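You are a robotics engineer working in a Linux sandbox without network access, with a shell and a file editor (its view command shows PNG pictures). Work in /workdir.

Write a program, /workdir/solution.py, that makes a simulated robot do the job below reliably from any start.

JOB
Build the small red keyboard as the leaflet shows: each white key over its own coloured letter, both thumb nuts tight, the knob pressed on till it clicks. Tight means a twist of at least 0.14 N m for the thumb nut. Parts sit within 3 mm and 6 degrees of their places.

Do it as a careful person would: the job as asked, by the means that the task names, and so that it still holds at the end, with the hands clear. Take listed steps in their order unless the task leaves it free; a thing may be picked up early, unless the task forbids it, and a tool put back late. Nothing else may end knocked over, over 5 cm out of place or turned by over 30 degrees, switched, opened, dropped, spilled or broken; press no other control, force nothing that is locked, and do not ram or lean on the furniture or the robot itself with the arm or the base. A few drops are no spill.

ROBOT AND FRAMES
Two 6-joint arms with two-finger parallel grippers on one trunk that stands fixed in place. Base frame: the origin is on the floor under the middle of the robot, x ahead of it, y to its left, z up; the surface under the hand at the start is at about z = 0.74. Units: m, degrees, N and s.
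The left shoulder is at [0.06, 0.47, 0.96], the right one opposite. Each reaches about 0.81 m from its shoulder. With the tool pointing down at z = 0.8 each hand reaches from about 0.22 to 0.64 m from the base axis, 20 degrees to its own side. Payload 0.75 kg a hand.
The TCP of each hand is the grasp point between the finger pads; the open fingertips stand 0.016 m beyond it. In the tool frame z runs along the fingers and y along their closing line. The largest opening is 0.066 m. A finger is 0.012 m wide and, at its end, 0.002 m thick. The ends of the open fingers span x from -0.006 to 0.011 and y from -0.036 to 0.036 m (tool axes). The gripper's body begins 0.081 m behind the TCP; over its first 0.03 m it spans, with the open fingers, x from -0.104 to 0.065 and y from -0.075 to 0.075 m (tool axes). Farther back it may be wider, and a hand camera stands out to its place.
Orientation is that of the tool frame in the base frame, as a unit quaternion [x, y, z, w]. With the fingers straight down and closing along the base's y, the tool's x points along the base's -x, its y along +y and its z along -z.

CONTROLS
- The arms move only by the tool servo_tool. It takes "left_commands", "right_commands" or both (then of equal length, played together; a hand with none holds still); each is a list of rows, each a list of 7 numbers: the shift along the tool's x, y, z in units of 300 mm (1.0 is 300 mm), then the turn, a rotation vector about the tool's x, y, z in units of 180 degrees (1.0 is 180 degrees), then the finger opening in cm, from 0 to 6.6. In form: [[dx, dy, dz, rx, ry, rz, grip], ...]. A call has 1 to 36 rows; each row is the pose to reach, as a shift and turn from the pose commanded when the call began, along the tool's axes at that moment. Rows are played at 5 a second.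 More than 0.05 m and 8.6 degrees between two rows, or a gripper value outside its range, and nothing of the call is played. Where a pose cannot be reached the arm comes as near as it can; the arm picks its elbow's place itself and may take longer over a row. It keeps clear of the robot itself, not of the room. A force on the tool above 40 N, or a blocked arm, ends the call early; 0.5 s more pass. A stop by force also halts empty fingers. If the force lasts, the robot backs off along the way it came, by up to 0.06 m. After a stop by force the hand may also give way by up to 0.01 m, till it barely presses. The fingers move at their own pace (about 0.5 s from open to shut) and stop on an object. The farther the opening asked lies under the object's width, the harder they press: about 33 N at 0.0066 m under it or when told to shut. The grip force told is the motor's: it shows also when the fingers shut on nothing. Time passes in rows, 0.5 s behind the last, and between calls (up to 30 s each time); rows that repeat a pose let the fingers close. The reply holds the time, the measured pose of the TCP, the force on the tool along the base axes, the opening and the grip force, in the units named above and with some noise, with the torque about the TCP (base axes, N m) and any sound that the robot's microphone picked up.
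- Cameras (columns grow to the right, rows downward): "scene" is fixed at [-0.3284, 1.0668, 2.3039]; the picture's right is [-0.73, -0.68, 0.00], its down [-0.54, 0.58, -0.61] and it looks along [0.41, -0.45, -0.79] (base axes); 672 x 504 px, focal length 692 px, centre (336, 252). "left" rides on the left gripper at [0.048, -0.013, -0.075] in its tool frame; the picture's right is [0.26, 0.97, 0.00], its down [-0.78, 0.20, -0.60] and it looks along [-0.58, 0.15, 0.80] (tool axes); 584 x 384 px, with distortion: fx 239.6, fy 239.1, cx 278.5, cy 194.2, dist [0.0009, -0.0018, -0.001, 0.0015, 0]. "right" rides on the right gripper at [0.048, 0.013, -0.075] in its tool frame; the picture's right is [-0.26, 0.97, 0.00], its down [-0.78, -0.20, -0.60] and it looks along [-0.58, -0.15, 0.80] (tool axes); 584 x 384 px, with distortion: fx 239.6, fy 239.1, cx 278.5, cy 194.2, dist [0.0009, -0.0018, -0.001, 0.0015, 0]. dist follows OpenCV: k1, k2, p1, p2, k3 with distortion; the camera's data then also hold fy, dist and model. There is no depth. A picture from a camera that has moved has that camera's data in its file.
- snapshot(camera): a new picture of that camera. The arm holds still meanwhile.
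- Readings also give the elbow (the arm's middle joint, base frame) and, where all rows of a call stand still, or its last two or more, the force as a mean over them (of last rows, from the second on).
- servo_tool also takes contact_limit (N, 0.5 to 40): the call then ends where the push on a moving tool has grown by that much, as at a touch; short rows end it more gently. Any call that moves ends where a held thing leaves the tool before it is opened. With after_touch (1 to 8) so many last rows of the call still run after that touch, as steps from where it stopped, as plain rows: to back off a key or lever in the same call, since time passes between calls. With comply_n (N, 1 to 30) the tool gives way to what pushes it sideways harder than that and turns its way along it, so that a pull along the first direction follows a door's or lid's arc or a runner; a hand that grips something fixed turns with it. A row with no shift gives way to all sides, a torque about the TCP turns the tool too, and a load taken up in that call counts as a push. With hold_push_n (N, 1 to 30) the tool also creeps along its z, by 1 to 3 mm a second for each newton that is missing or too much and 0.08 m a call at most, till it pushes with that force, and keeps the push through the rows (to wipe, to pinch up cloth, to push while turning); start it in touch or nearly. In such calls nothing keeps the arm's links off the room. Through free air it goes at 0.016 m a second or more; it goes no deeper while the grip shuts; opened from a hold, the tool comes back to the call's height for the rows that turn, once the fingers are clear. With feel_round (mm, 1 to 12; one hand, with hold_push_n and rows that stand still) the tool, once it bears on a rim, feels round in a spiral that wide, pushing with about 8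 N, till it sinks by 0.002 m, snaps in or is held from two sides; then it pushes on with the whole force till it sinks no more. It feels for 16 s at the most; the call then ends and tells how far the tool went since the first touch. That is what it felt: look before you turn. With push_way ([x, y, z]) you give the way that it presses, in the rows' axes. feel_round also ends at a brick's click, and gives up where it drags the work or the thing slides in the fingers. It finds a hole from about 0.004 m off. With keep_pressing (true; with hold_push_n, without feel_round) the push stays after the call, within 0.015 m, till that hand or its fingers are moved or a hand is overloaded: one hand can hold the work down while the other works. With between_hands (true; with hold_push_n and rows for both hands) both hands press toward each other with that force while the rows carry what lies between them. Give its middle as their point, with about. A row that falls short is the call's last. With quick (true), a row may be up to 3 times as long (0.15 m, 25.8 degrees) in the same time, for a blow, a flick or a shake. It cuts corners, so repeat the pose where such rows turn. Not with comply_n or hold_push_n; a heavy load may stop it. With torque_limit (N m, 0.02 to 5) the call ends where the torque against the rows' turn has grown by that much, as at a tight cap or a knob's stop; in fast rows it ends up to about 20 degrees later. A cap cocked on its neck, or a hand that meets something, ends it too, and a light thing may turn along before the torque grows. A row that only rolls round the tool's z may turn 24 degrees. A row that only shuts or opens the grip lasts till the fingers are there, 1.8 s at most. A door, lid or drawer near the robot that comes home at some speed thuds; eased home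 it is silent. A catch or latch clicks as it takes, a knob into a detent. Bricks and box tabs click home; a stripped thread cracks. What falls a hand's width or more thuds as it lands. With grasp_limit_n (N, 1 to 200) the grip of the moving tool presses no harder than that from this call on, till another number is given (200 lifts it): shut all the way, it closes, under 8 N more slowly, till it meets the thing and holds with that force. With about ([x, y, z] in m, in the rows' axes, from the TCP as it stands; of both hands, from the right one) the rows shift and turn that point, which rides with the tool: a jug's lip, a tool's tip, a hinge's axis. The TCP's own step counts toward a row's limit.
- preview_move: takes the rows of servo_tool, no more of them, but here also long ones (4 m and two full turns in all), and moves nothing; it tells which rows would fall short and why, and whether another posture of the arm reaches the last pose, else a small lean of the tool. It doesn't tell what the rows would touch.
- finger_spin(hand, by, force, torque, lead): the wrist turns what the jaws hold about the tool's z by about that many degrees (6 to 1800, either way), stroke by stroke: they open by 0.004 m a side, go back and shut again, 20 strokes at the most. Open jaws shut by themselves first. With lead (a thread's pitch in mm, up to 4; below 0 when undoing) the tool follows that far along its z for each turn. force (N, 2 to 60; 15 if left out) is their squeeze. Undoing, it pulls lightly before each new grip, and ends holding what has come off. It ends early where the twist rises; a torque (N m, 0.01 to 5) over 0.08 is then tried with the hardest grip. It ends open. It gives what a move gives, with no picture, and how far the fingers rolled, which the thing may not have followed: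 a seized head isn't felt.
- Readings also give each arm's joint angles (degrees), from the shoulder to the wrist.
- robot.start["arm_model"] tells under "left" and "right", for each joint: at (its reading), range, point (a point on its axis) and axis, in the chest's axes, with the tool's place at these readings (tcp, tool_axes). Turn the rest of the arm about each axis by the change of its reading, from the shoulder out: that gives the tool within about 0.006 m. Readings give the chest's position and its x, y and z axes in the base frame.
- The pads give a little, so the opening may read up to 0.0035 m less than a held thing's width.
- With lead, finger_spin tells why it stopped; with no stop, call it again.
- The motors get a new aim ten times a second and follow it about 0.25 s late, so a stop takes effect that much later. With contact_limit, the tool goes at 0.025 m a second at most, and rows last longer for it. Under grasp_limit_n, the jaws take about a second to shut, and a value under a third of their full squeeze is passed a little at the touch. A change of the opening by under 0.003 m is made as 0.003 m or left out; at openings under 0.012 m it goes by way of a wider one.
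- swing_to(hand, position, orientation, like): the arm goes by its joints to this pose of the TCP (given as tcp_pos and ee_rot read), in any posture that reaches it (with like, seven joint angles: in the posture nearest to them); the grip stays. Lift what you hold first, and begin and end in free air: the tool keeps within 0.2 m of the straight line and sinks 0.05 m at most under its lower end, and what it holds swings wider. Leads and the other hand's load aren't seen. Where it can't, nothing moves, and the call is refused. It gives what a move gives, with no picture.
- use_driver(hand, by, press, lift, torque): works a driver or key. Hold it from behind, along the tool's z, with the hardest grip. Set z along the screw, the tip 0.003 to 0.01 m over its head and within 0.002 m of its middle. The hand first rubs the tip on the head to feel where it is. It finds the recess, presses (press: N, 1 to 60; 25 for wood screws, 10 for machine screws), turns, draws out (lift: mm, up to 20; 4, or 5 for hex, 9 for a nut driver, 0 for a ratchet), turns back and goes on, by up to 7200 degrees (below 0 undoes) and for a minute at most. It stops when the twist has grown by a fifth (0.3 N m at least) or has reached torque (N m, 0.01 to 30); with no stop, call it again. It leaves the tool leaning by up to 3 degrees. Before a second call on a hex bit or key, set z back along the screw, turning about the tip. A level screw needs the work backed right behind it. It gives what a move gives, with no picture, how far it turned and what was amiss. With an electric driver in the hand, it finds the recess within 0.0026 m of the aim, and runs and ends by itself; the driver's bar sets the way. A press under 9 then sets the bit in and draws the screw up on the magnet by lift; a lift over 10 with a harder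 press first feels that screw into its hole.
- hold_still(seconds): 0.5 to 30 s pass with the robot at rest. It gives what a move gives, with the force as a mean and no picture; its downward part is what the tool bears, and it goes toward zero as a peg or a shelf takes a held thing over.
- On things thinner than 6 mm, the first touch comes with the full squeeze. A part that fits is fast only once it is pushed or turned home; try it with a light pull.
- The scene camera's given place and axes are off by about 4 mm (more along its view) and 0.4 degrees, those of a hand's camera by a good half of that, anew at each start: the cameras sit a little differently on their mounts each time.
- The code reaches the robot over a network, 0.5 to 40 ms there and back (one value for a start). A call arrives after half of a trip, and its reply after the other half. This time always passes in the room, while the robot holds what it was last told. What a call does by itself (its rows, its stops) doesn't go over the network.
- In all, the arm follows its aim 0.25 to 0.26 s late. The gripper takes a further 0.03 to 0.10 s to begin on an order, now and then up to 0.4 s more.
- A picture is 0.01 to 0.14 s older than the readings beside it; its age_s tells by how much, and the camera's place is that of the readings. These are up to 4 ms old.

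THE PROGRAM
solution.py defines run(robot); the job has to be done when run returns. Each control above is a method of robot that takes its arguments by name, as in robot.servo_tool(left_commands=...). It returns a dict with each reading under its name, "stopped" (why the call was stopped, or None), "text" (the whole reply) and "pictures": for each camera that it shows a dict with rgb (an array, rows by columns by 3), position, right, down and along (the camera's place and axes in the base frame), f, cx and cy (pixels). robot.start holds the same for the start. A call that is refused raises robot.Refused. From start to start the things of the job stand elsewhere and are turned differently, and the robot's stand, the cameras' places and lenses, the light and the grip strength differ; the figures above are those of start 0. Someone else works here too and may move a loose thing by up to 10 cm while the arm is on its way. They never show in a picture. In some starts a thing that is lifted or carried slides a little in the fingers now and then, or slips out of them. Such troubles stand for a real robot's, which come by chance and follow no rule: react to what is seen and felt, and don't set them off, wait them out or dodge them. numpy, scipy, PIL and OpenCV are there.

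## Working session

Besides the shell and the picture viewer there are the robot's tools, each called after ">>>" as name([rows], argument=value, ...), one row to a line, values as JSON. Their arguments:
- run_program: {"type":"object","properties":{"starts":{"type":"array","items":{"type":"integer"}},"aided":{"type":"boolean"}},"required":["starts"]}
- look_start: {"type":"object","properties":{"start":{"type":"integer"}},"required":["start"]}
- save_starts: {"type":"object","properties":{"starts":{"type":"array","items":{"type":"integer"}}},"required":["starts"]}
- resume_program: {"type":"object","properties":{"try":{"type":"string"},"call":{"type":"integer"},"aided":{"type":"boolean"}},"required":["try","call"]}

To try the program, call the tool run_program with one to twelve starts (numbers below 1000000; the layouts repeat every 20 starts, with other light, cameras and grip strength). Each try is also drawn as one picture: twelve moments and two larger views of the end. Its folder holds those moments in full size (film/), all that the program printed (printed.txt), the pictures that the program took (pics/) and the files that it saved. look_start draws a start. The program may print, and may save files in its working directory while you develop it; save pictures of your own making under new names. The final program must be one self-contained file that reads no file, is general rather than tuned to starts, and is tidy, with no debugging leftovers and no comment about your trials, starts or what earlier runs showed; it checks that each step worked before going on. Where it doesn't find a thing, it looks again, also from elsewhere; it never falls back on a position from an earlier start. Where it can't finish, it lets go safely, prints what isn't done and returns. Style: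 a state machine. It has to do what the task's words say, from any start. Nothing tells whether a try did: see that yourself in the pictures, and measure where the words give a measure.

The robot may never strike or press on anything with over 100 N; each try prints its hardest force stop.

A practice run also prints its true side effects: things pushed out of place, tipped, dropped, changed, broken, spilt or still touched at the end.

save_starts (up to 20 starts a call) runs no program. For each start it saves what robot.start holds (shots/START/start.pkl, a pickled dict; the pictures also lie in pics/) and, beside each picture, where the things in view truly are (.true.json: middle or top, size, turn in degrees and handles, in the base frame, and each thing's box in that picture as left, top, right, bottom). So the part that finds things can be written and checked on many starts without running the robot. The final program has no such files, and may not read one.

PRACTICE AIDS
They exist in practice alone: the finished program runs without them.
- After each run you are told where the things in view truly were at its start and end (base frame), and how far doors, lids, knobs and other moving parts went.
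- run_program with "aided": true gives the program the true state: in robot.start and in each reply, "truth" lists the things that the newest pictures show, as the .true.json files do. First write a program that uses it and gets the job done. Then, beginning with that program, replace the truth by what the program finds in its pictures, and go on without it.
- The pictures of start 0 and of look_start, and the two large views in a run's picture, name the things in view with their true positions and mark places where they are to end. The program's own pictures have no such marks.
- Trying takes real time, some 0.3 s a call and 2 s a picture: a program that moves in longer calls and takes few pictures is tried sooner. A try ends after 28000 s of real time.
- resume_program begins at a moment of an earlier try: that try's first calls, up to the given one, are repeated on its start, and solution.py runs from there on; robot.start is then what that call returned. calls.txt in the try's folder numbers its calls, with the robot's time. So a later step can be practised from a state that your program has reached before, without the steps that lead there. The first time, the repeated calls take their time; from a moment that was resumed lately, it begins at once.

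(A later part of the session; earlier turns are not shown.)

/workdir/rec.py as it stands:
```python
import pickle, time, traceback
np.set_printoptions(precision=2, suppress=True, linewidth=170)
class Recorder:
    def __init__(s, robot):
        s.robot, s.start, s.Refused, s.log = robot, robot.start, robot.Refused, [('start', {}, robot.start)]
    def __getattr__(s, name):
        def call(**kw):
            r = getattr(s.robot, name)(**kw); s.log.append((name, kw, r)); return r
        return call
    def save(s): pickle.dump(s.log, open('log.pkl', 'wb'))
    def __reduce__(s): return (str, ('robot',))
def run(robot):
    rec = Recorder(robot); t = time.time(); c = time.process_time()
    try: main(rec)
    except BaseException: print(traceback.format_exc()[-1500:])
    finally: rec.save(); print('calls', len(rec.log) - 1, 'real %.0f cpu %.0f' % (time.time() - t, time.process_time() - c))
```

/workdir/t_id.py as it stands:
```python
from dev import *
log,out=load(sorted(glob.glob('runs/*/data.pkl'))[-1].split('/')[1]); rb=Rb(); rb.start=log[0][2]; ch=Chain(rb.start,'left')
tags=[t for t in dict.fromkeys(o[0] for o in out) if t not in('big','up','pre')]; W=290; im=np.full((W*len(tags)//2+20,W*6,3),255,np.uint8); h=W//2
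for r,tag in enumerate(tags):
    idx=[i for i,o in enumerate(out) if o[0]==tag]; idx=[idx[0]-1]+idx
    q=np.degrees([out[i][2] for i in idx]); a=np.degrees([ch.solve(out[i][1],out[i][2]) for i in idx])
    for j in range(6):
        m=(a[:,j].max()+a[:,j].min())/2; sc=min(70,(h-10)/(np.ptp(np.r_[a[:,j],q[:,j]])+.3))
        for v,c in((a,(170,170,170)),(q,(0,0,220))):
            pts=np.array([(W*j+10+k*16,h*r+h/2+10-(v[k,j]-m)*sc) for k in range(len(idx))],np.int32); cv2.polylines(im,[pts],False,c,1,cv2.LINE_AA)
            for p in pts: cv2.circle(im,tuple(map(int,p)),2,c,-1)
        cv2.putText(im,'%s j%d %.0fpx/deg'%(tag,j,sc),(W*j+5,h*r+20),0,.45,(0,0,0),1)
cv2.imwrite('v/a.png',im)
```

>>> run_program(starts=[10], aided=true)

```text
start 10: the program ran to its end; ended at 82 s after 85 calls; force stops 0; side effects: none; picture: runs/010_start10/film.png
truly, at the start (base frame, m): small keyboard case middle [0.413, 0.28, 0.77], turned -90.0 degrees; piano key middle [0.413, 0.621, 0.756], turned -82.0 degrees; piano key middle [0.432, -0.007, 0.756], turned -92.0 degrees; piano key middle [0.436, 0.458, 0.756], turned -82.0 degrees; piano key middle [0.49, -0.164, 0.756], turned -98.0 degrees; piano key middle [0.402, 0.702, 0.756], turned -82.0 degrees; piano key middle [0.481, 0.094, 0.756], turned 88.0 degrees; piano key middle [0.425, 0.539, 0.756], turned -82.0 degrees; wide piano key middle [0.43, -0.056, 0.756], turned -92.0 degrees; piano key middle [0.407, 0.661, 0.762], turned -82.0 degrees; piano key middle [0.419, 0.58, 0.762], turned -82.0 degrees; piano key middle [0.43, 0.499, 0.762], turned -82.0 degrees; piano key middle [0.317, -0.097, 0.762], turned 29.0 degrees; piano key middle [0.429, -0.105, 0.762], turned -92.0 degrees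; key rail middle [0.309, 0.564, 0.753], turned -82.0 degrees; thumb nut middle [0.304, 0.054, 0.752], turned -98.0 degrees
truly, at the end (base frame, m): small keyboard case middle [0.413, 0.28, 0.77], turned -90.0 degrees; piano key middle [0.413, 0.621, 0.756], turned -82.0 degrees; piano key middle [0.432, -0.007, 0.756], turned -92.0 degrees; piano key middle [0.436, 0.458, 0.756], turned -82.0 degrees; piano key middle [0.49, -0.164, 0.756], turned -98.0 degrees; piano key middle [0.402, 0.702, 0.756], turned -82.0 degrees; piano key middle [0.481, 0.094, 0.756], turned 88.0 degrees; piano key middle [0.425, 0.539, 0.756], turned -82.0 degrees; wide piano key middle [0.43, -0.056, 0.756], turned -92.0 degrees; piano key middle [0.407, 0.661, 0.762], turned -82.0 degrees; piano key middle [0.419, 0.58, 0.762], turned -82.0 degrees; piano key middle [0.43, 0.499, 0.762], turned -82.0 degrees; piano key middle [0.317, -0.097, 0.762], turned 29.0 degrees; piano key middle [0.429, -0.105, 0.762], turned -92.0 degrees; key rail middle [0.309, 0.564, 0.753], turned -82.0 degrees; thumb nut middle [0.304, 0.054, 0.752], turned -98.0 degrees
calls 85 real 54 cpu 0
```

```bash
cd /workdir; python t_id.py
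```

```text
(no output)
```

View /workdir/v/a.png

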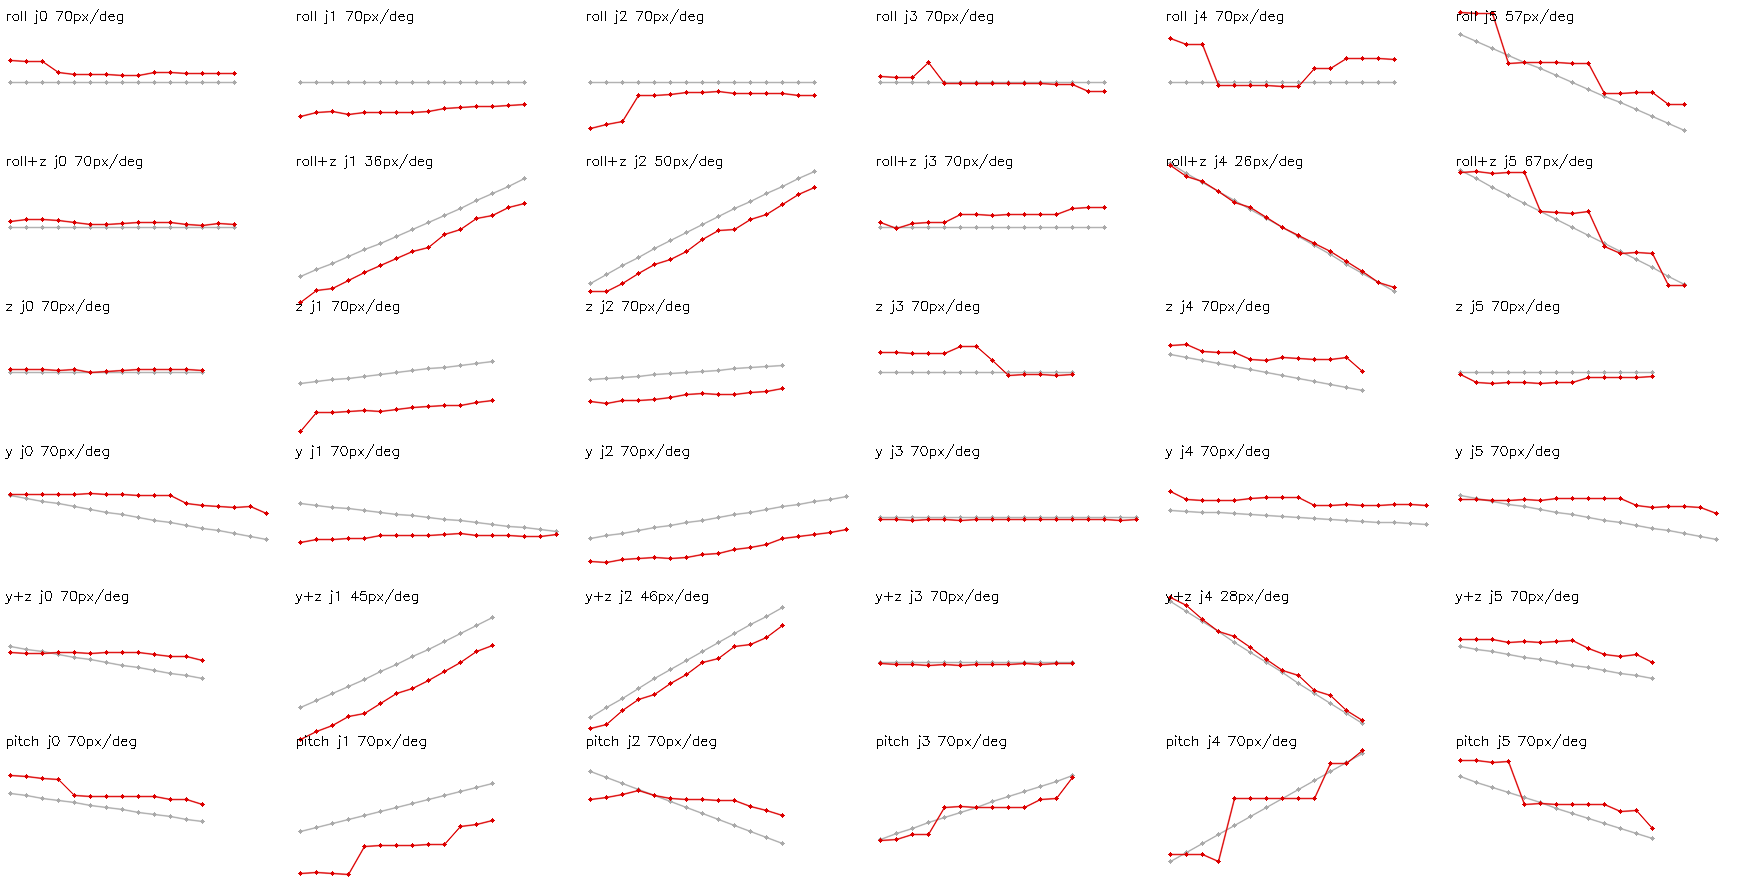

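```bash
cd /workdir && ls && wc -l src/*.py *.py && cat mk.sh && cat src/10_geometry.py src/20_shapes.py src/25_parts.py
```

```text
arm0.py
ba.py
base0.py
cal0.py
casefit.pkl
casefit2.pkl
dev.py
fing0.py
frame.pkl
keyfit.pkl
kin0.py
lay.py
lib.py
mk.sh
mont.py
o2.py
o3.py
ortho.py
pics
rec.py
runs
sfm.py
sfm_obs.pkl
sfm_res.pkl
shots
solution.py
src
start0
t_cal.py
t_case.py
t_case2.py
t_ease.py
t_find.py
t_id.py
t_keys.py
up.py
v
x_common.py
x_id.py
x_keys.py
x_survey.py
    83 src/10_geometry.py
   123 src/20_shapes.py
    60 src/25_parts.py
   168 src/40_vision.py
    85 src/45_search.py
   233 src/50_arm.py
    22 src/55_calibration.py
    24 arm0.py
    25 ba.py
    35 base0.py
    31 cal0.py
    66 dev.py
    21 fing0.py
    39 kin0.py
    26 lay.py
   774 lib.py
    17 mont.py
    14 o2.py
    18 o3.py
    41 ortho.py
    16 rec.py
    52 sfm.py
   807 solution.py
    22 t_cal.py
    23 t_case.py
    37 t_case2.py
    11 t_ease.py
    10 t_find.py
    13 t_id.py
    40 t_keys.py
    10 up.py
    22 x_common.py
    17 x_id.py
    50 x_keys.py
    39 x_survey.py
  3074 total
#!/bin/bash
# development build: modules + an experiment + the recorder
cd /workdir; cat src/[0-9]*.py "$@" rec.py > solution.py; python -c "import ast;ast.parse(open('solution.py').read())"
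import cv2
import numpy as np
from scipy import ndimage
from scipy.optimize import least_squares
from scipy.spatial import ConvexHull
from scipy.spatial.transform import Rotation

# ---------------------------------------------------------------------------
# Geometry. Lengths are in mm; a pose is a 4 x 4 matrix.
# ---------------------------------------------------------------------------

X, Y, Z = np.eye(3)


def unit(v):
    return v / np.maximum(np.linalg.norm(v, axis=-1, keepdims=True), 1e-12)


def rotation(vector):
    return cv2.Rodrigues(np.asarray(vector, float))[0]


def rotation_vector(matrix):
    return Rotation.from_matrix(matrix[:3, :3]).as_rotvec()


def pose(turned=np.eye(3), at=(0, 0, 0)):
    result = np.eye(4)
    result[:3, :3], result[:3, 3] = turned[:3, :3], at
    return result


def shift(x=0.0, y=0.0, z=0.0):
    return pose(at=(x, y, z))


def turn(axis, degrees):
    return pose(rotation(np.asarray(axis) * np.radians(degrees)))


def inverse(T):
    return pose(T[:3, :3].T, -T[:3, :3].T @ T[:3, 3])


def apply(T, points):
    return np.asarray(points, float) @ T[:3, :3].T + T[:3, 3]


def from_twist(twist):
    return pose(rotation(twist[3:]), twist[:3])


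def to_twist(T):
    return np.r_[T[:3, 3], rotation_vector(T)]


def degrees_between(a, b):
    return np.degrees(np.arccos(np.clip(unit(a) @ unit(b), -1, 1)))


def heading(v):
    return np.degrees(np.arctan2(v[1], v[0]))


def wrapped(degrees):
    return (degrees + 180) % 360 - 180


def apart(A, B):
    """Distance and angle between two poses."""
    twist = to_twist(inverse(A) @ B)
    return np.linalg.norm(twist[:3]), np.degrees(np.linalg.norm(twist[3:]))


def between(A, B, share):
    return A @ from_twist(share * to_twist(inverse(A) @ B))


def stiffness(mm, degrees):
    """Information matrix of a pose known to within these deviations along and about its axes."""
    return np.diag(1 / np.r_[np.broadcast_to(mm, 3), np.radians(np.broadcast_to(degrees, 3))] ** 2)


# ---------------------------------------------------------------------------
# Shapes: bodies made of convex pieces, with points along their edges.
# ---------------------------------------------------------------------------

PAINTS = {
    'table': (85, 85, 68), 'board': (150, 110, 65), 'finger': (45, 42, 40), 'hole': (20, 16, 12), 'ivory': (205, 190, 165),
    'ebony': (35, 31, 27), 'walnut': (105, 66, 42), 'lacquer': (135, 40, 30), 'felt': (42, 62, 42),
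    'brass': (135, 90, 18), 'steel': (110, 95, 80),
    'C': (170, 40, 36), 'D': (205, 100, 36), 'E': (220, 170, 45), 'F': (75, 140, 55),
    'G': (45, 140, 125), 'A': (55, 85, 150), 'B': (125, 65, 135), "C'": (205, 115, 125),
}
PAINT_INDEX = {name: i for i, name in enumerate(PAINTS)}
PAINT_COLOURS = np.array(list(PAINTS.values()), float)
EDGE_SPACING = 2.5


class Piece:
    """A convex solid between two rings of corners, both counter-clockwise seen from the upper one."""

    def __init__(self, lower, upper, paint, round_=False, edges='all'):
        self.lower, self.upper = np.asarray(lower, float), np.asarray(upper, float)
        self.paint, self.round, self.edges = paint, round_, edges
        self.corners = np.vstack([self.lower, self.upper])
        planes = ConvexHull(self.corners).equations
        self.planes = planes[np.unique(planes.round(4) + 0.0, axis=0, return_index=True)[1]]
        self.middle = self.corners.mean(0)
        self.radius = np.linalg.norm(self.corners - self.middle, axis=1).max()

    def moved(self, T):
        return Piece(apply(T, self.lower), apply(T, self.upper), self.paint, self.round, self.edges)

    def edge_points(self):
        """Rows of point, direction, the normals of both faces, whether it shows only as outline, length."""
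        if self.edges is None:
            return []
        low, up = self.lower, self.upper
        next_low, next_up = np.roll(low, -1, 0), np.roll(up, -1, 0)
        sides = unit(np.cross(next_up - low, up - next_low))
        top, bottom = unit(np.cross(up, next_up).sum(0)), -unit(np.cross(low, next_low).sum(0))
        lines = []
        for i, side in enumerate(sides):
            lines.append((up[i], next_up[i], top, side if self.edges == 'all' else top, False))
            if self.edges == 'all':
                lines += [(low[i], next_low[i], bottom, side, False), (low[i], up[i], sides[i - 1], side, self.round)]
        rows = []
        for a, b, one, other, outline in lines:
            length = np.linalg.norm(b - a)
            count = int(length / EDGE_SPACING + 0.73) or 1
            rows += [np.r_[a + (b - a) * (k + 0.5) / count, (b - a) / length, one, other, outline, length / count]
                     for k in range(count)]
        return rows


def rectangle(x0, x1, y0, y1, z):
    return [(x0, y0, z), (x1, y0, z), (x1, y1, z), (x0, y1, z)]


def circle(x, y, z, radius, sides):
    angles = np.arange(sides) * 2 * np.pi / sides
    radius = radius / np.cos(np.pi / sides)
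    return np.c_[x + radius * np.cos(angles), y + radius * np.sin(angles), np.full(sides, z)]


def box(x0, x1, y0, y1, z0, z1, paint, edges='all'):
    return Piece(rectangle(x0, x1, y0, y1, z0), rectangle(x0, x1, y0, y1, z1), paint, edges=edges)


def cone(x, y, z0, z1, r0, r1, paint, sides=24):
    return Piece(circle(x, y, z0, r0, sides), circle(x, y, z1, r1, sides), paint, round_=True)


def spot(x, y, z, radius, paint, sides=20):
    """A flat round mark on a level face."""
    return Piece(circle(x, y, z - 0.1, radius, sides), circle(x, y, z + 0.03, radius, sides), paint, edges='top')


def square_spot(x, y, z, half, paint):
    return box(x - half, x + half, y - half, y + half, z - 0.1, z + 0.03, paint, edges='top')


class Body:
    """Pieces that make one thing; relief is how far below its top its outline is best looked for."""

    def __init__(self, pieces, relief=2.0):
        self.pieces, self.relief = list(pieces), relief
        rows = np.array([row for piece in self.pieces for row in piece.edge_points()]).reshape(-1, 14)
        self.points, self.directions = rows[:, 0:3], rows[:, 3:6]
        self.normals = rows[:, 6:12].reshape(-1, 2, 3)
        self.outline, self.lengths = rows[:, 12] > 0, rows[:, 13]
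        self.corners = np.vstack([piece.corners for piece in self.pieces])
        self.low, self.high = self.corners.min(0), self.corners.max(0)
        self.centre = (self.low + self.high) / 2
        self.middles = np.array([piece.middle for piece in self.pieces])
        self.radii = np.array([piece.radius for piece in self.pieces])

    def depth_inside(self, points):
        """How deep points (in the body's frame) lie in it; negative outside."""
        return np.max([-(points @ p.planes[:, :3].T + p.planes[:, 3]).max(1) for p in self.pieces], axis=0)


def cast(origin, rays, scene):
    """Follow unit rays into a list of (body, pose). Gives distance, paint, normal and the body's index."""
    distance, paint = np.full(len(rays), np.inf), np.zeros(len(rays), int)
    normal, owner = np.zeros((len(rays), 3)), np.full(len(rays), -1)
    for index, (body, T) in enumerate(scene):
        start, ways = apply(inverse(T), origin), rays @ T[:3, :3]
        offsets = body.middles - start
        near = (offsets ** 2).sum(1)[:, None] - (offsets @ ways.T) ** 2 < body.radii[:, None] ** 2
        for piece, chosen in zip(body.pieces, near):
            chosen = np.flatnonzero(chosen)
            if not len(chosen):
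                continue
            slope = ways[chosen] @ piece.planes[:, :3].T + 1e-12
            reach = -(piece.planes[:, :3] @ start + piece.planes[:, 3]) / slope
            entering = np.where(slope < 0, reach, -np.inf)
            face, entry = entering.argmax(1), entering.max(1)
            hit = (entry > 0) & (entry < np.where(slope > 0, reach, np.inf).min(1)) & (entry < distance[chosen])
            chosen = chosen[hit]
            distance[chosen], paint[chosen], owner[chosen] = entry[hit], PAINT_INDEX[piece.paint], index
            normal[chosen] = piece.planes[face[hit], :3] @ T[:3, :3].T
    return distance, paint, normal, owner


# ---------------------------------------------------------------------------
# The kit. In the case's frame x runs along the key row, y to the rear and z up
# from the table. A part's frame has the same axes when the part is in place.
# ---------------------------------------------------------------------------

TABLE, BOARD = 740.0, 6.0
BED, DECK = 15.5, 35.7
PIN_ROW, STUD_SPAN, SHAFT = 36.5, 108.0, (50.0, 75.5)
NOTES = ('C', 'D', 'E', 'F', 'G', 'A', 'B', "C'")
WHITE_PLACES = dict(zip(NOTES, (np.arange(8) - 3.5) * 23.5))
BLACK_PLACES = (-73.1, -44.4, -2.6, 23.5, 49.6)
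HEAD = 11.1
TAILS = {'C': (-HEAD, 1.8), 'D': (-7.1, 7.1), 'E': (-1.8, HEAD), 'F': (-HEAD, 1.8),
         'G': (-7.1, 4.45), 'A': (-4.45, 7.1), 'B': (-1.8, HEAD), "C'": (-HEAD, HEAD)}


def case_body():
    pieces = [box(-119.5, 119.5, -97.2, 97.2, 0, 15.1, 'lacquer', edges=None),
              box(-95.2, 95.2, -89.5, 49.5, 14, BED, 'felt', edges=None),
              box(-95.25, 95.25, -97.2, -89.5, 14, 21, 'lacquer'),
              box(-95.25, 95.25, 49.5, 97.1, 14, DECK, 'lacquer'),
              box(-119.15, -95.25, -97.2, 96.3, 15.1, DECK, 'walnut'),
              box(95.25, 119.15, -97.2, 96.3, 15.1, DECK, 'walnut'),
              cone(*SHAFT, 39, 48.2, 2.9, 2.9, 'steel', 12),
              Piece(circle(0, 0, DECK, 5.45, 6), circle(0, 0, 39, 5.45, 6), 'steel').moved(shift(*SHAFT) @ turn(Z, 30))]
    pieces += [cone(x, PIN_ROW, DECK, 57.5, 2.4, 2.4, 'steel', 12) for x in (-STUD_SPAN, STUD_SPAN)]
    pieces += [spot(x, -73.6, BED, 8.6, note) for note, x in WHITE_PLACES.items()]
    pieces += [spot(-84.1 + 5.02 * i, 61.35 + 5.02 * j, 35.9, 1.2, 'hole', 6) for i in range(10) for j in range(6)]
    return Body(pieces, relief=28)


def white_key_body(note):
    left, right = TAILS[note]
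    return Body([box(-HEAD, HEAD, -67.5, -19.5, 0, 20, 'ivory'), box(left, right, -19.5, 67.5, 0, 20, 'ivory'),
                 spot(0, -53.5, 20, 8.5, note), square_spot((left + right) / 2, 56.5, 20, 1.9, 'hole')])


def black_key_body():
    return Body([box(-5.85, 5.85, -42.5, 42.5, 0, 20, 'ebony'), square_spot(0, 31.5, 20, 1.9, 'hole'),
                 Piece(rectangle(-5.85, 5.85, -42.5, 19.5, 20), rectangle(-5.2, 5.2, -37.3, 19.5, 31), 'ebony')], relief=8)


def rail_body():
    return Body([box(-119, 119, -11, 11, 0, 14, 'walnut')]
                + [spot(x, 0, z, 3.1, 'hole', 12) for x in (-STUD_SPAN, STUD_SPAN) for z in (14,)])


def nut_body():
    return Body([cone(0, 0, 0, 13, 11, 11, 'brass'), spot(0, 0, 13, 2.3, 'hole', 8)])


def knob_body():
    return Body([cone(0, 0, 0, 2, 13, 13, 'ivory'), cone(0, 0, 2, 18, 10.5, 9.5, 'ivory')])


CASE = case_body()
BODIES = {**{note: white_key_body(note) for note in NOTES},
          'black': black_key_body(), 'rail': rail_body(), 'nut': nut_body(), 'knob': knob_body()}
```

```bash
cd /workdir && cat src/40_vision.py src/45_search.py
```

```text
# ---------------------------------------------------------------------------
# Vision: a body's pose is fitted to the edges that a picture shows.
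# ---------------------------------------------------------------------------

OPPONENT = np.array([[0.33, 0.33, 0.33], [0.7, -0.7, 0.0], [0.4, 0.4, -0.8]])
PROFILE_STEP = 0.5


def tone(rgb):
    """Log brightness, redness and yellowness; their differences depend little on light and colour cast."""
    return np.log(np.maximum(rgb, 0) + 12.0) @ OPPONENT.T


class Picture:
    """A picture with its camera's pose and the things that hide a part of it."""

    def __init__(self, data, camera, hidden=()):
        self.rgb = np.asarray(data['rgb'], np.float32)
        self.size = np.array(self.rgb.shape[1::-1])
        self.focal = np.array([data['f'], data.get('fy', data['f'])], float)
        self.centre = np.array([data['cx'], data['cy']], float)
        self.distortion = np.array(data.get('dist', np.zeros(5)), float)
        self.camera, self.hidden, self.mask = camera, list(hidden), None

    @property
    def eye(self):
        return self.camera[:3, 3]

    def bent(self, flat):
        k1, k2, p1, p2, k3 = self.distortion
        x, y = np.clip(flat[..., 0], -2, 2), np.clip(flat[..., 1], -2, 2)
        r2 = x * x + y * y
        radial = r2 * (k1 + r2 * (k2 + r2 * k3))
        return np.stack([x * radial + 2 * p1 * x * y + p2 * (r2 + 2 * x * x),
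                         y * radial + 2 * p2 * x * y + p1 * (r2 + 2 * y * y)], -1)

    def project(self, points):
        local = (points - self.eye) @ self.camera[:3, :3]
        flat = local[..., :2] / np.maximum(local[..., 2:], 1e-3)
        return (flat + self.bent(flat)) * self.focal + self.centre

    def rays(self, pixels):
        flat = (pixels - self.centre) / self.focal
        flat = flat - self.bent(flat)
        return unit(np.concatenate([flat, np.ones_like(flat[..., :1])], -1) @ self.camera[:3, :3].T)

    def inside(self, pixels, margin=3):
        return ((pixels > margin) & (pixels < self.size - 1 - margin)).all(-1)

    def clear(self):
        """At a quarter of the size: 1 where the hand leaves the view free."""
        if self.mask is None:
            pixels = 4.0 * np.stack(np.meshgrid(*map(np.arange, self.size // 4)), -1)
            owner = cast(self.eye, self.rays(pixels).reshape(-1, 3), self.hidden)[3]
            self.mask = np.float32(owner < 0).reshape(pixels.shape[:2])
        return self.mask

    def colours(self, pixels, image=None):
        """Colours at a two-dimensional array of pixels."""
        return cv2.remap(self.rgb if image is None else image, pixels.astype(np.float32), None,
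                         cv2.INTER_CUBIC, borderMode=cv2.BORDER_REPLICATE)


class Edges:
    """The points on a body's edges that should show in a picture, and the edges seen near each of them."""

    def __init__(self, picture, body, T, others, reach):
        self.picture = picture
        self.choose(body, T, others)
        if len(self.points):
            self.search(reach)

    def choose(self, body, T, others):
        picture = self.picture
        points = apply(T, body.points)
        sight = points - picture.eye
        facing = np.einsum('nkj,nj->nk', body.normals @ T[:3, :3].T, sight) < 0
        pixels = picture.project(points)
        along = (picture.project(points + 0.1 * body.directions @ T[:3, :3].T) - pixels) / 0.1
        index = np.flatnonzero(np.where(body.outline, facing.sum(1) == 1, facing.any(1)) & picture.inside(pixels))
        across = unit(along[index])[:, ::-1] * (1, -1)
        probes = pixels[index, None] + np.array([0, -1.3, 1.3, -4, 4])[:, None] * across[:, None]
        hits = cast(picture.eye, picture.rays(probes).reshape(-1, 3), [(body, T)] + list(others) + picture.hidden)
        distance, paint, normal, owner = (a.reshape(len(index), 5, *a.shape[1:]) for a in hits)
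        own_distance = np.linalg.norm(sight[index], axis=1)
        covered = (owner > 0) & (distance < own_distance[:, None] - 3)
        same_paint = paint[:, 1] == paint[:, 2]
        folded = (normal[:, 1] * normal[:, 2]).sum(1) < 0.9
        keep = ((distance[:, 0] > own_distance - 1) & ~covered.any(1) & (~same_paint | folded)
                & (owner[:, 1:3] == 0).any(1))
        self.index = index[keep]
        self.points, self.pixels, self.across = body.points[self.index], pixels[self.index], across[keep]
        self.paints = paint[keep, 1:3]
        spacing = np.linalg.norm(along[self.index], axis=1) * body.lengths[self.index]
        self.weight = np.minimum(1, spacing / 4) * np.where(same_paint[keep], 0.25, 1.0)

    def search(self, reach):
        steps = np.arange(-reach - 2, reach + 2.1, PROFILE_STEP)
        line = self.pixels[:, None] + steps[:, None] * self.across[:, None]
        beside = self.across[:, None, ::-1] * (1, -1)
        profile = np.mean([self.picture.colours(line + k * beside) for k in (-1, 0, 1)], axis=0)
        slope = ndimage.gaussian_filter1d(profile, 1.4, axis=1, order=1, mode='nearest') / PROFILE_STEP
        size = np.linalg.norm(slope, axis=2)
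        change = (slope / (ndimage.gaussian_filter1d(profile, 3, axis=1) + 20)) @ OPPONENT.T
        likeness = 0
        for ground in ('table', 'board'):
            contrast = np.diff(tone(PAINT_COLOURS[np.where(self.paints, self.paints, PAINT_INDEX[ground])]), axis=1)
            agreement = np.clip(0.4 + (unit(change) * unit(contrast)).sum(2), 0.05, 1)
            likeness = np.maximum(likeness, np.where(np.linalg.norm(contrast, axis=2) > 0.3, agreement, 0.7))
        strength = (change ** 2).sum(2)
        strength = likeness * strength / (strength + 0.035 ** 2)
        before, here, after = size[:, :-2], size[:, 1:-1], size[:, 2:]
        peak = (here > before) & (here >= after) & (np.abs(steps[1:-1]) <= reach)
        peak &= here > 0.4 * ndimage.maximum_filter1d(size, 11, axis=1)[:, 1:-1]
        strength = np.where(peak & self.picture.inside(line[:, 1:-1], 1), strength[:, 1:-1], 0)
        place = steps[1:-1] + PROFILE_STEP * np.clip(0.5 * (before - after) / (before + after - 2 * here - 1e-9), -1, 1)
        best = np.argsort(-strength, axis=1)[:, :4]
        self.places, self.strengths = np.take_along_axis(place, best, 1), np.take_along_axis(strength, best, 1)

    def misses(self, T, spread):
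        """For each point: how far off the likely edge lies (pixels), and how sure that edge is."""
        moved = ((self.picture.project(apply(T, self.points)) - self.pixels) * self.across).sum(1)
        off = self.places - moved[:, None]
        chance = self.strengths * np.exp(-0.5 * (off / spread) ** 2)
        total = chance.sum(1)
        return (chance * off).sum(1) / (total + 1e-12), total / (total + 0.15)

    def jacobian(self, T):
        """Pixels across each edge for a twist of the body in its own frame."""
        to_camera = inverse(self.picture.camera) @ T
        local = apply(to_camera, self.points)
        scaled = self.across * self.picture.focal / local[:, 2:]
        gradient = np.c_[scaled, -(scaled * local[:, :2]).sum(1) / local[:, 2]] @ to_camera[:3, :3]
        return np.c_[gradient, np.cross(self.points, gradient)]


class Fit:
    """A fitted pose; score is the share of the expected edges that were found, extent their amount."""

    def __init__(self, T, information=np.zeros((6, 6)), score=0.0, extent=0.0):
        self.pose, self.information, self.score, self.extent = T, information, score, extent


def fit(pictures, body, guess, prior, others=(), reach=8, anchor=None):
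    """Fit a body's pose from a guess within reach pixels. prior is the information on its lying at anchor."""
    T, anchor = guess, guess if anchor is None else anchor
    spread = reach / 2
    while True:
        last = spread < 1.2
        views = [Edges(picture, body, T, others, np.ceil(2 * spread + 1)) for picture in pictures]
        views = [view for view in views if len(view.points)]
        if not views:
            return Fit(guess)
        for _ in range(6):
            information, pull, found = np.zeros((6, 6)), np.zeros(6), 0.0
            for view in views:
                miss, sure = view.misses(T, spread)
                J, weight = view.jacobian(T), view.weight * sure / (0.5 + 0.5 * spread) ** 2
                information += J.T @ (J * weight[:, None])
                pull += J.T @ (weight * miss)
                found += view.weight @ sure
            T = T @ from_twist(np.linalg.solve(information + prior, pull - prior @ to_twist(inverse(anchor) @ T)))
            spread = max(0.8, spread * 0.9)
        if last:
            extent = sum(view.weight.sum() for view in views)
            return Fit(T, information, found / extent, extent)


# ---------------------------------------------------------------------------
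# Searching: pictures are laid flat and compared with drawings of a body.
# ---------------------------------------------------------------------------

def level_grid(centre, half, pitch):
    """Points on a level square round centre; rows follow x and columns y."""
    steps = np.arange(-int(half / pitch), int(half / pitch) + 1) * pitch
    return centre + np.stack(np.meshgrid(steps, steps, 0.0, indexing='ij'), -1)[:, :, 0]


def flattened(pictures, grid):
    """The colours that pictures show on a grid of points, steep and near views first, and where any shows."""
    colours, total = np.zeros(grid.shape, np.float32), np.zeros(grid.shape[:2], np.float32)
    for picture in pictures:
        pixels, sight = picture.project(grid), grid - picture.eye
        distance = np.linalg.norm(sight, axis=-1)
        clear = picture.colours(pixels / 4, picture.clear()) > 0.9
        weight = (clear & picture.inside(pixels, 1) & (sight[..., 2] < -0.5 * distance)) * (200 / distance) ** 4
        colours += weight[..., None] * picture.colours(pixels)
        total += weight
    return colours / (total[..., None] + 1e-9), total > 0


def likeness_map(view, seen, drawing, weight):
    """For each shift of a drawing over a view: how well the two agree, from 0 to 1."""
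    def slide(image, kernel):
        return cv2.matchTemplate(np.float32(image), np.float32(kernel), cv2.TM_CCORR)

    weight, view = weight / weight.sum(), view * seen
    drawing = drawing - (weight * drawing).sum()
    share = np.maximum(slide(seen, weight), 1e-3)
    view_mean, drawing_mean = slide(view, weight) / share, slide(seen, weight * drawing) / share
    joint = slide(view, weight * drawing) - share * view_mean * drawing_mean
    view_spread = slide(view * view, weight) - share * view_mean ** 2
    drawing_spread = (weight * drawing ** 2).sum()
    return joint / np.sqrt((np.maximum(view_spread, 0) + 0.1 * drawing_spread) * drawing_spread + 1e-9)


def matches(pictures, body, cue, poses, span, pitch, eye=None):
    """Slide a body, in each of some poses with a common middle, up to span mm over the level.

    cue turns colours into the one number that sets the body off. It is drawn as seen from eye, or
    else from above. Gives (likeness, pose) for each local best, the best first.
    """
    corners = apply(poses[0], body.corners)
    middle = apply(poses[0], body.centre)
    centre = np.r_[middle[:2], corners[:, 2].max() - body.relief]
    half = pitch * np.ceil((np.linalg.norm(corners - middle, axis=1).max() + (8 if eye is None else 20)) / pitch)
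    colours, seen = flattened(pictures, level_grid(centre, half + span, pitch))
    view, grid = cue(colours), level_grid(centre, half, pitch)
    eye = centre + 5000 * Z if eye is None else eye
    rim = cv2.getStructuringElement(cv2.MORPH_ELLIPSE, (2 * int(7 / pitch + 0.5) + 1,) * 2)
    shades = cue(PAINT_COLOURS)
    shades[0] = shades[:2].mean()
    maps = []
    for T in poses:
        _, paint, _, owner = cast(eye, unit(grid - eye).reshape(-1, 3), [(body, T)])
        weight = cv2.dilate(np.float32(owner == 0).reshape(grid.shape[:2]), rim)
        maps.append(likeness_map(view, seen, shades[paint].reshape(weight.shape), weight))
    best, which = np.max(maps, axis=0), np.argmax(maps, axis=0)
    peaks = np.argwhere((best == ndimage.maximum_filter(best, 2 * int(10 / pitch) + 1)) & (best > 0.2))
    found = [(best[i, j], shift(*pitch * ((i, j) - np.array(best.shape) // 2)) @ poses[which[i, j]]) for i, j in peaks]
    return sorted(found, key=lambda match: -match[0])


def turned_about_middle(body, T, angles):
    middle = apply(T, body.centre)
    return [shift(*middle) @ turn(Z, angle) @ shift(*-middle) @ T for angle in angles]


def redness(rgb):
    return tone(rgb)[..., 1]


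def find_case(picture, body=CASE):
    """The case's pose in a picture, searched for without a guess; or None."""
    ahead = shift(420, picture.eye[1], TABLE) @ turn(Z, -90)
    for _, rough in matches([picture], body, redness, turned_about_middle(body, ahead, range(-40, 41, 4)), 300, 5)[:2]:
        found = fit([picture], body, rough, stiffness(8, 2), reach=12)
        found = fit([picture], body, found.pose, stiffness(8, 2), reach=5)
        if found.score > 0.55 and found.extent > 60:
            return found
    return None
```

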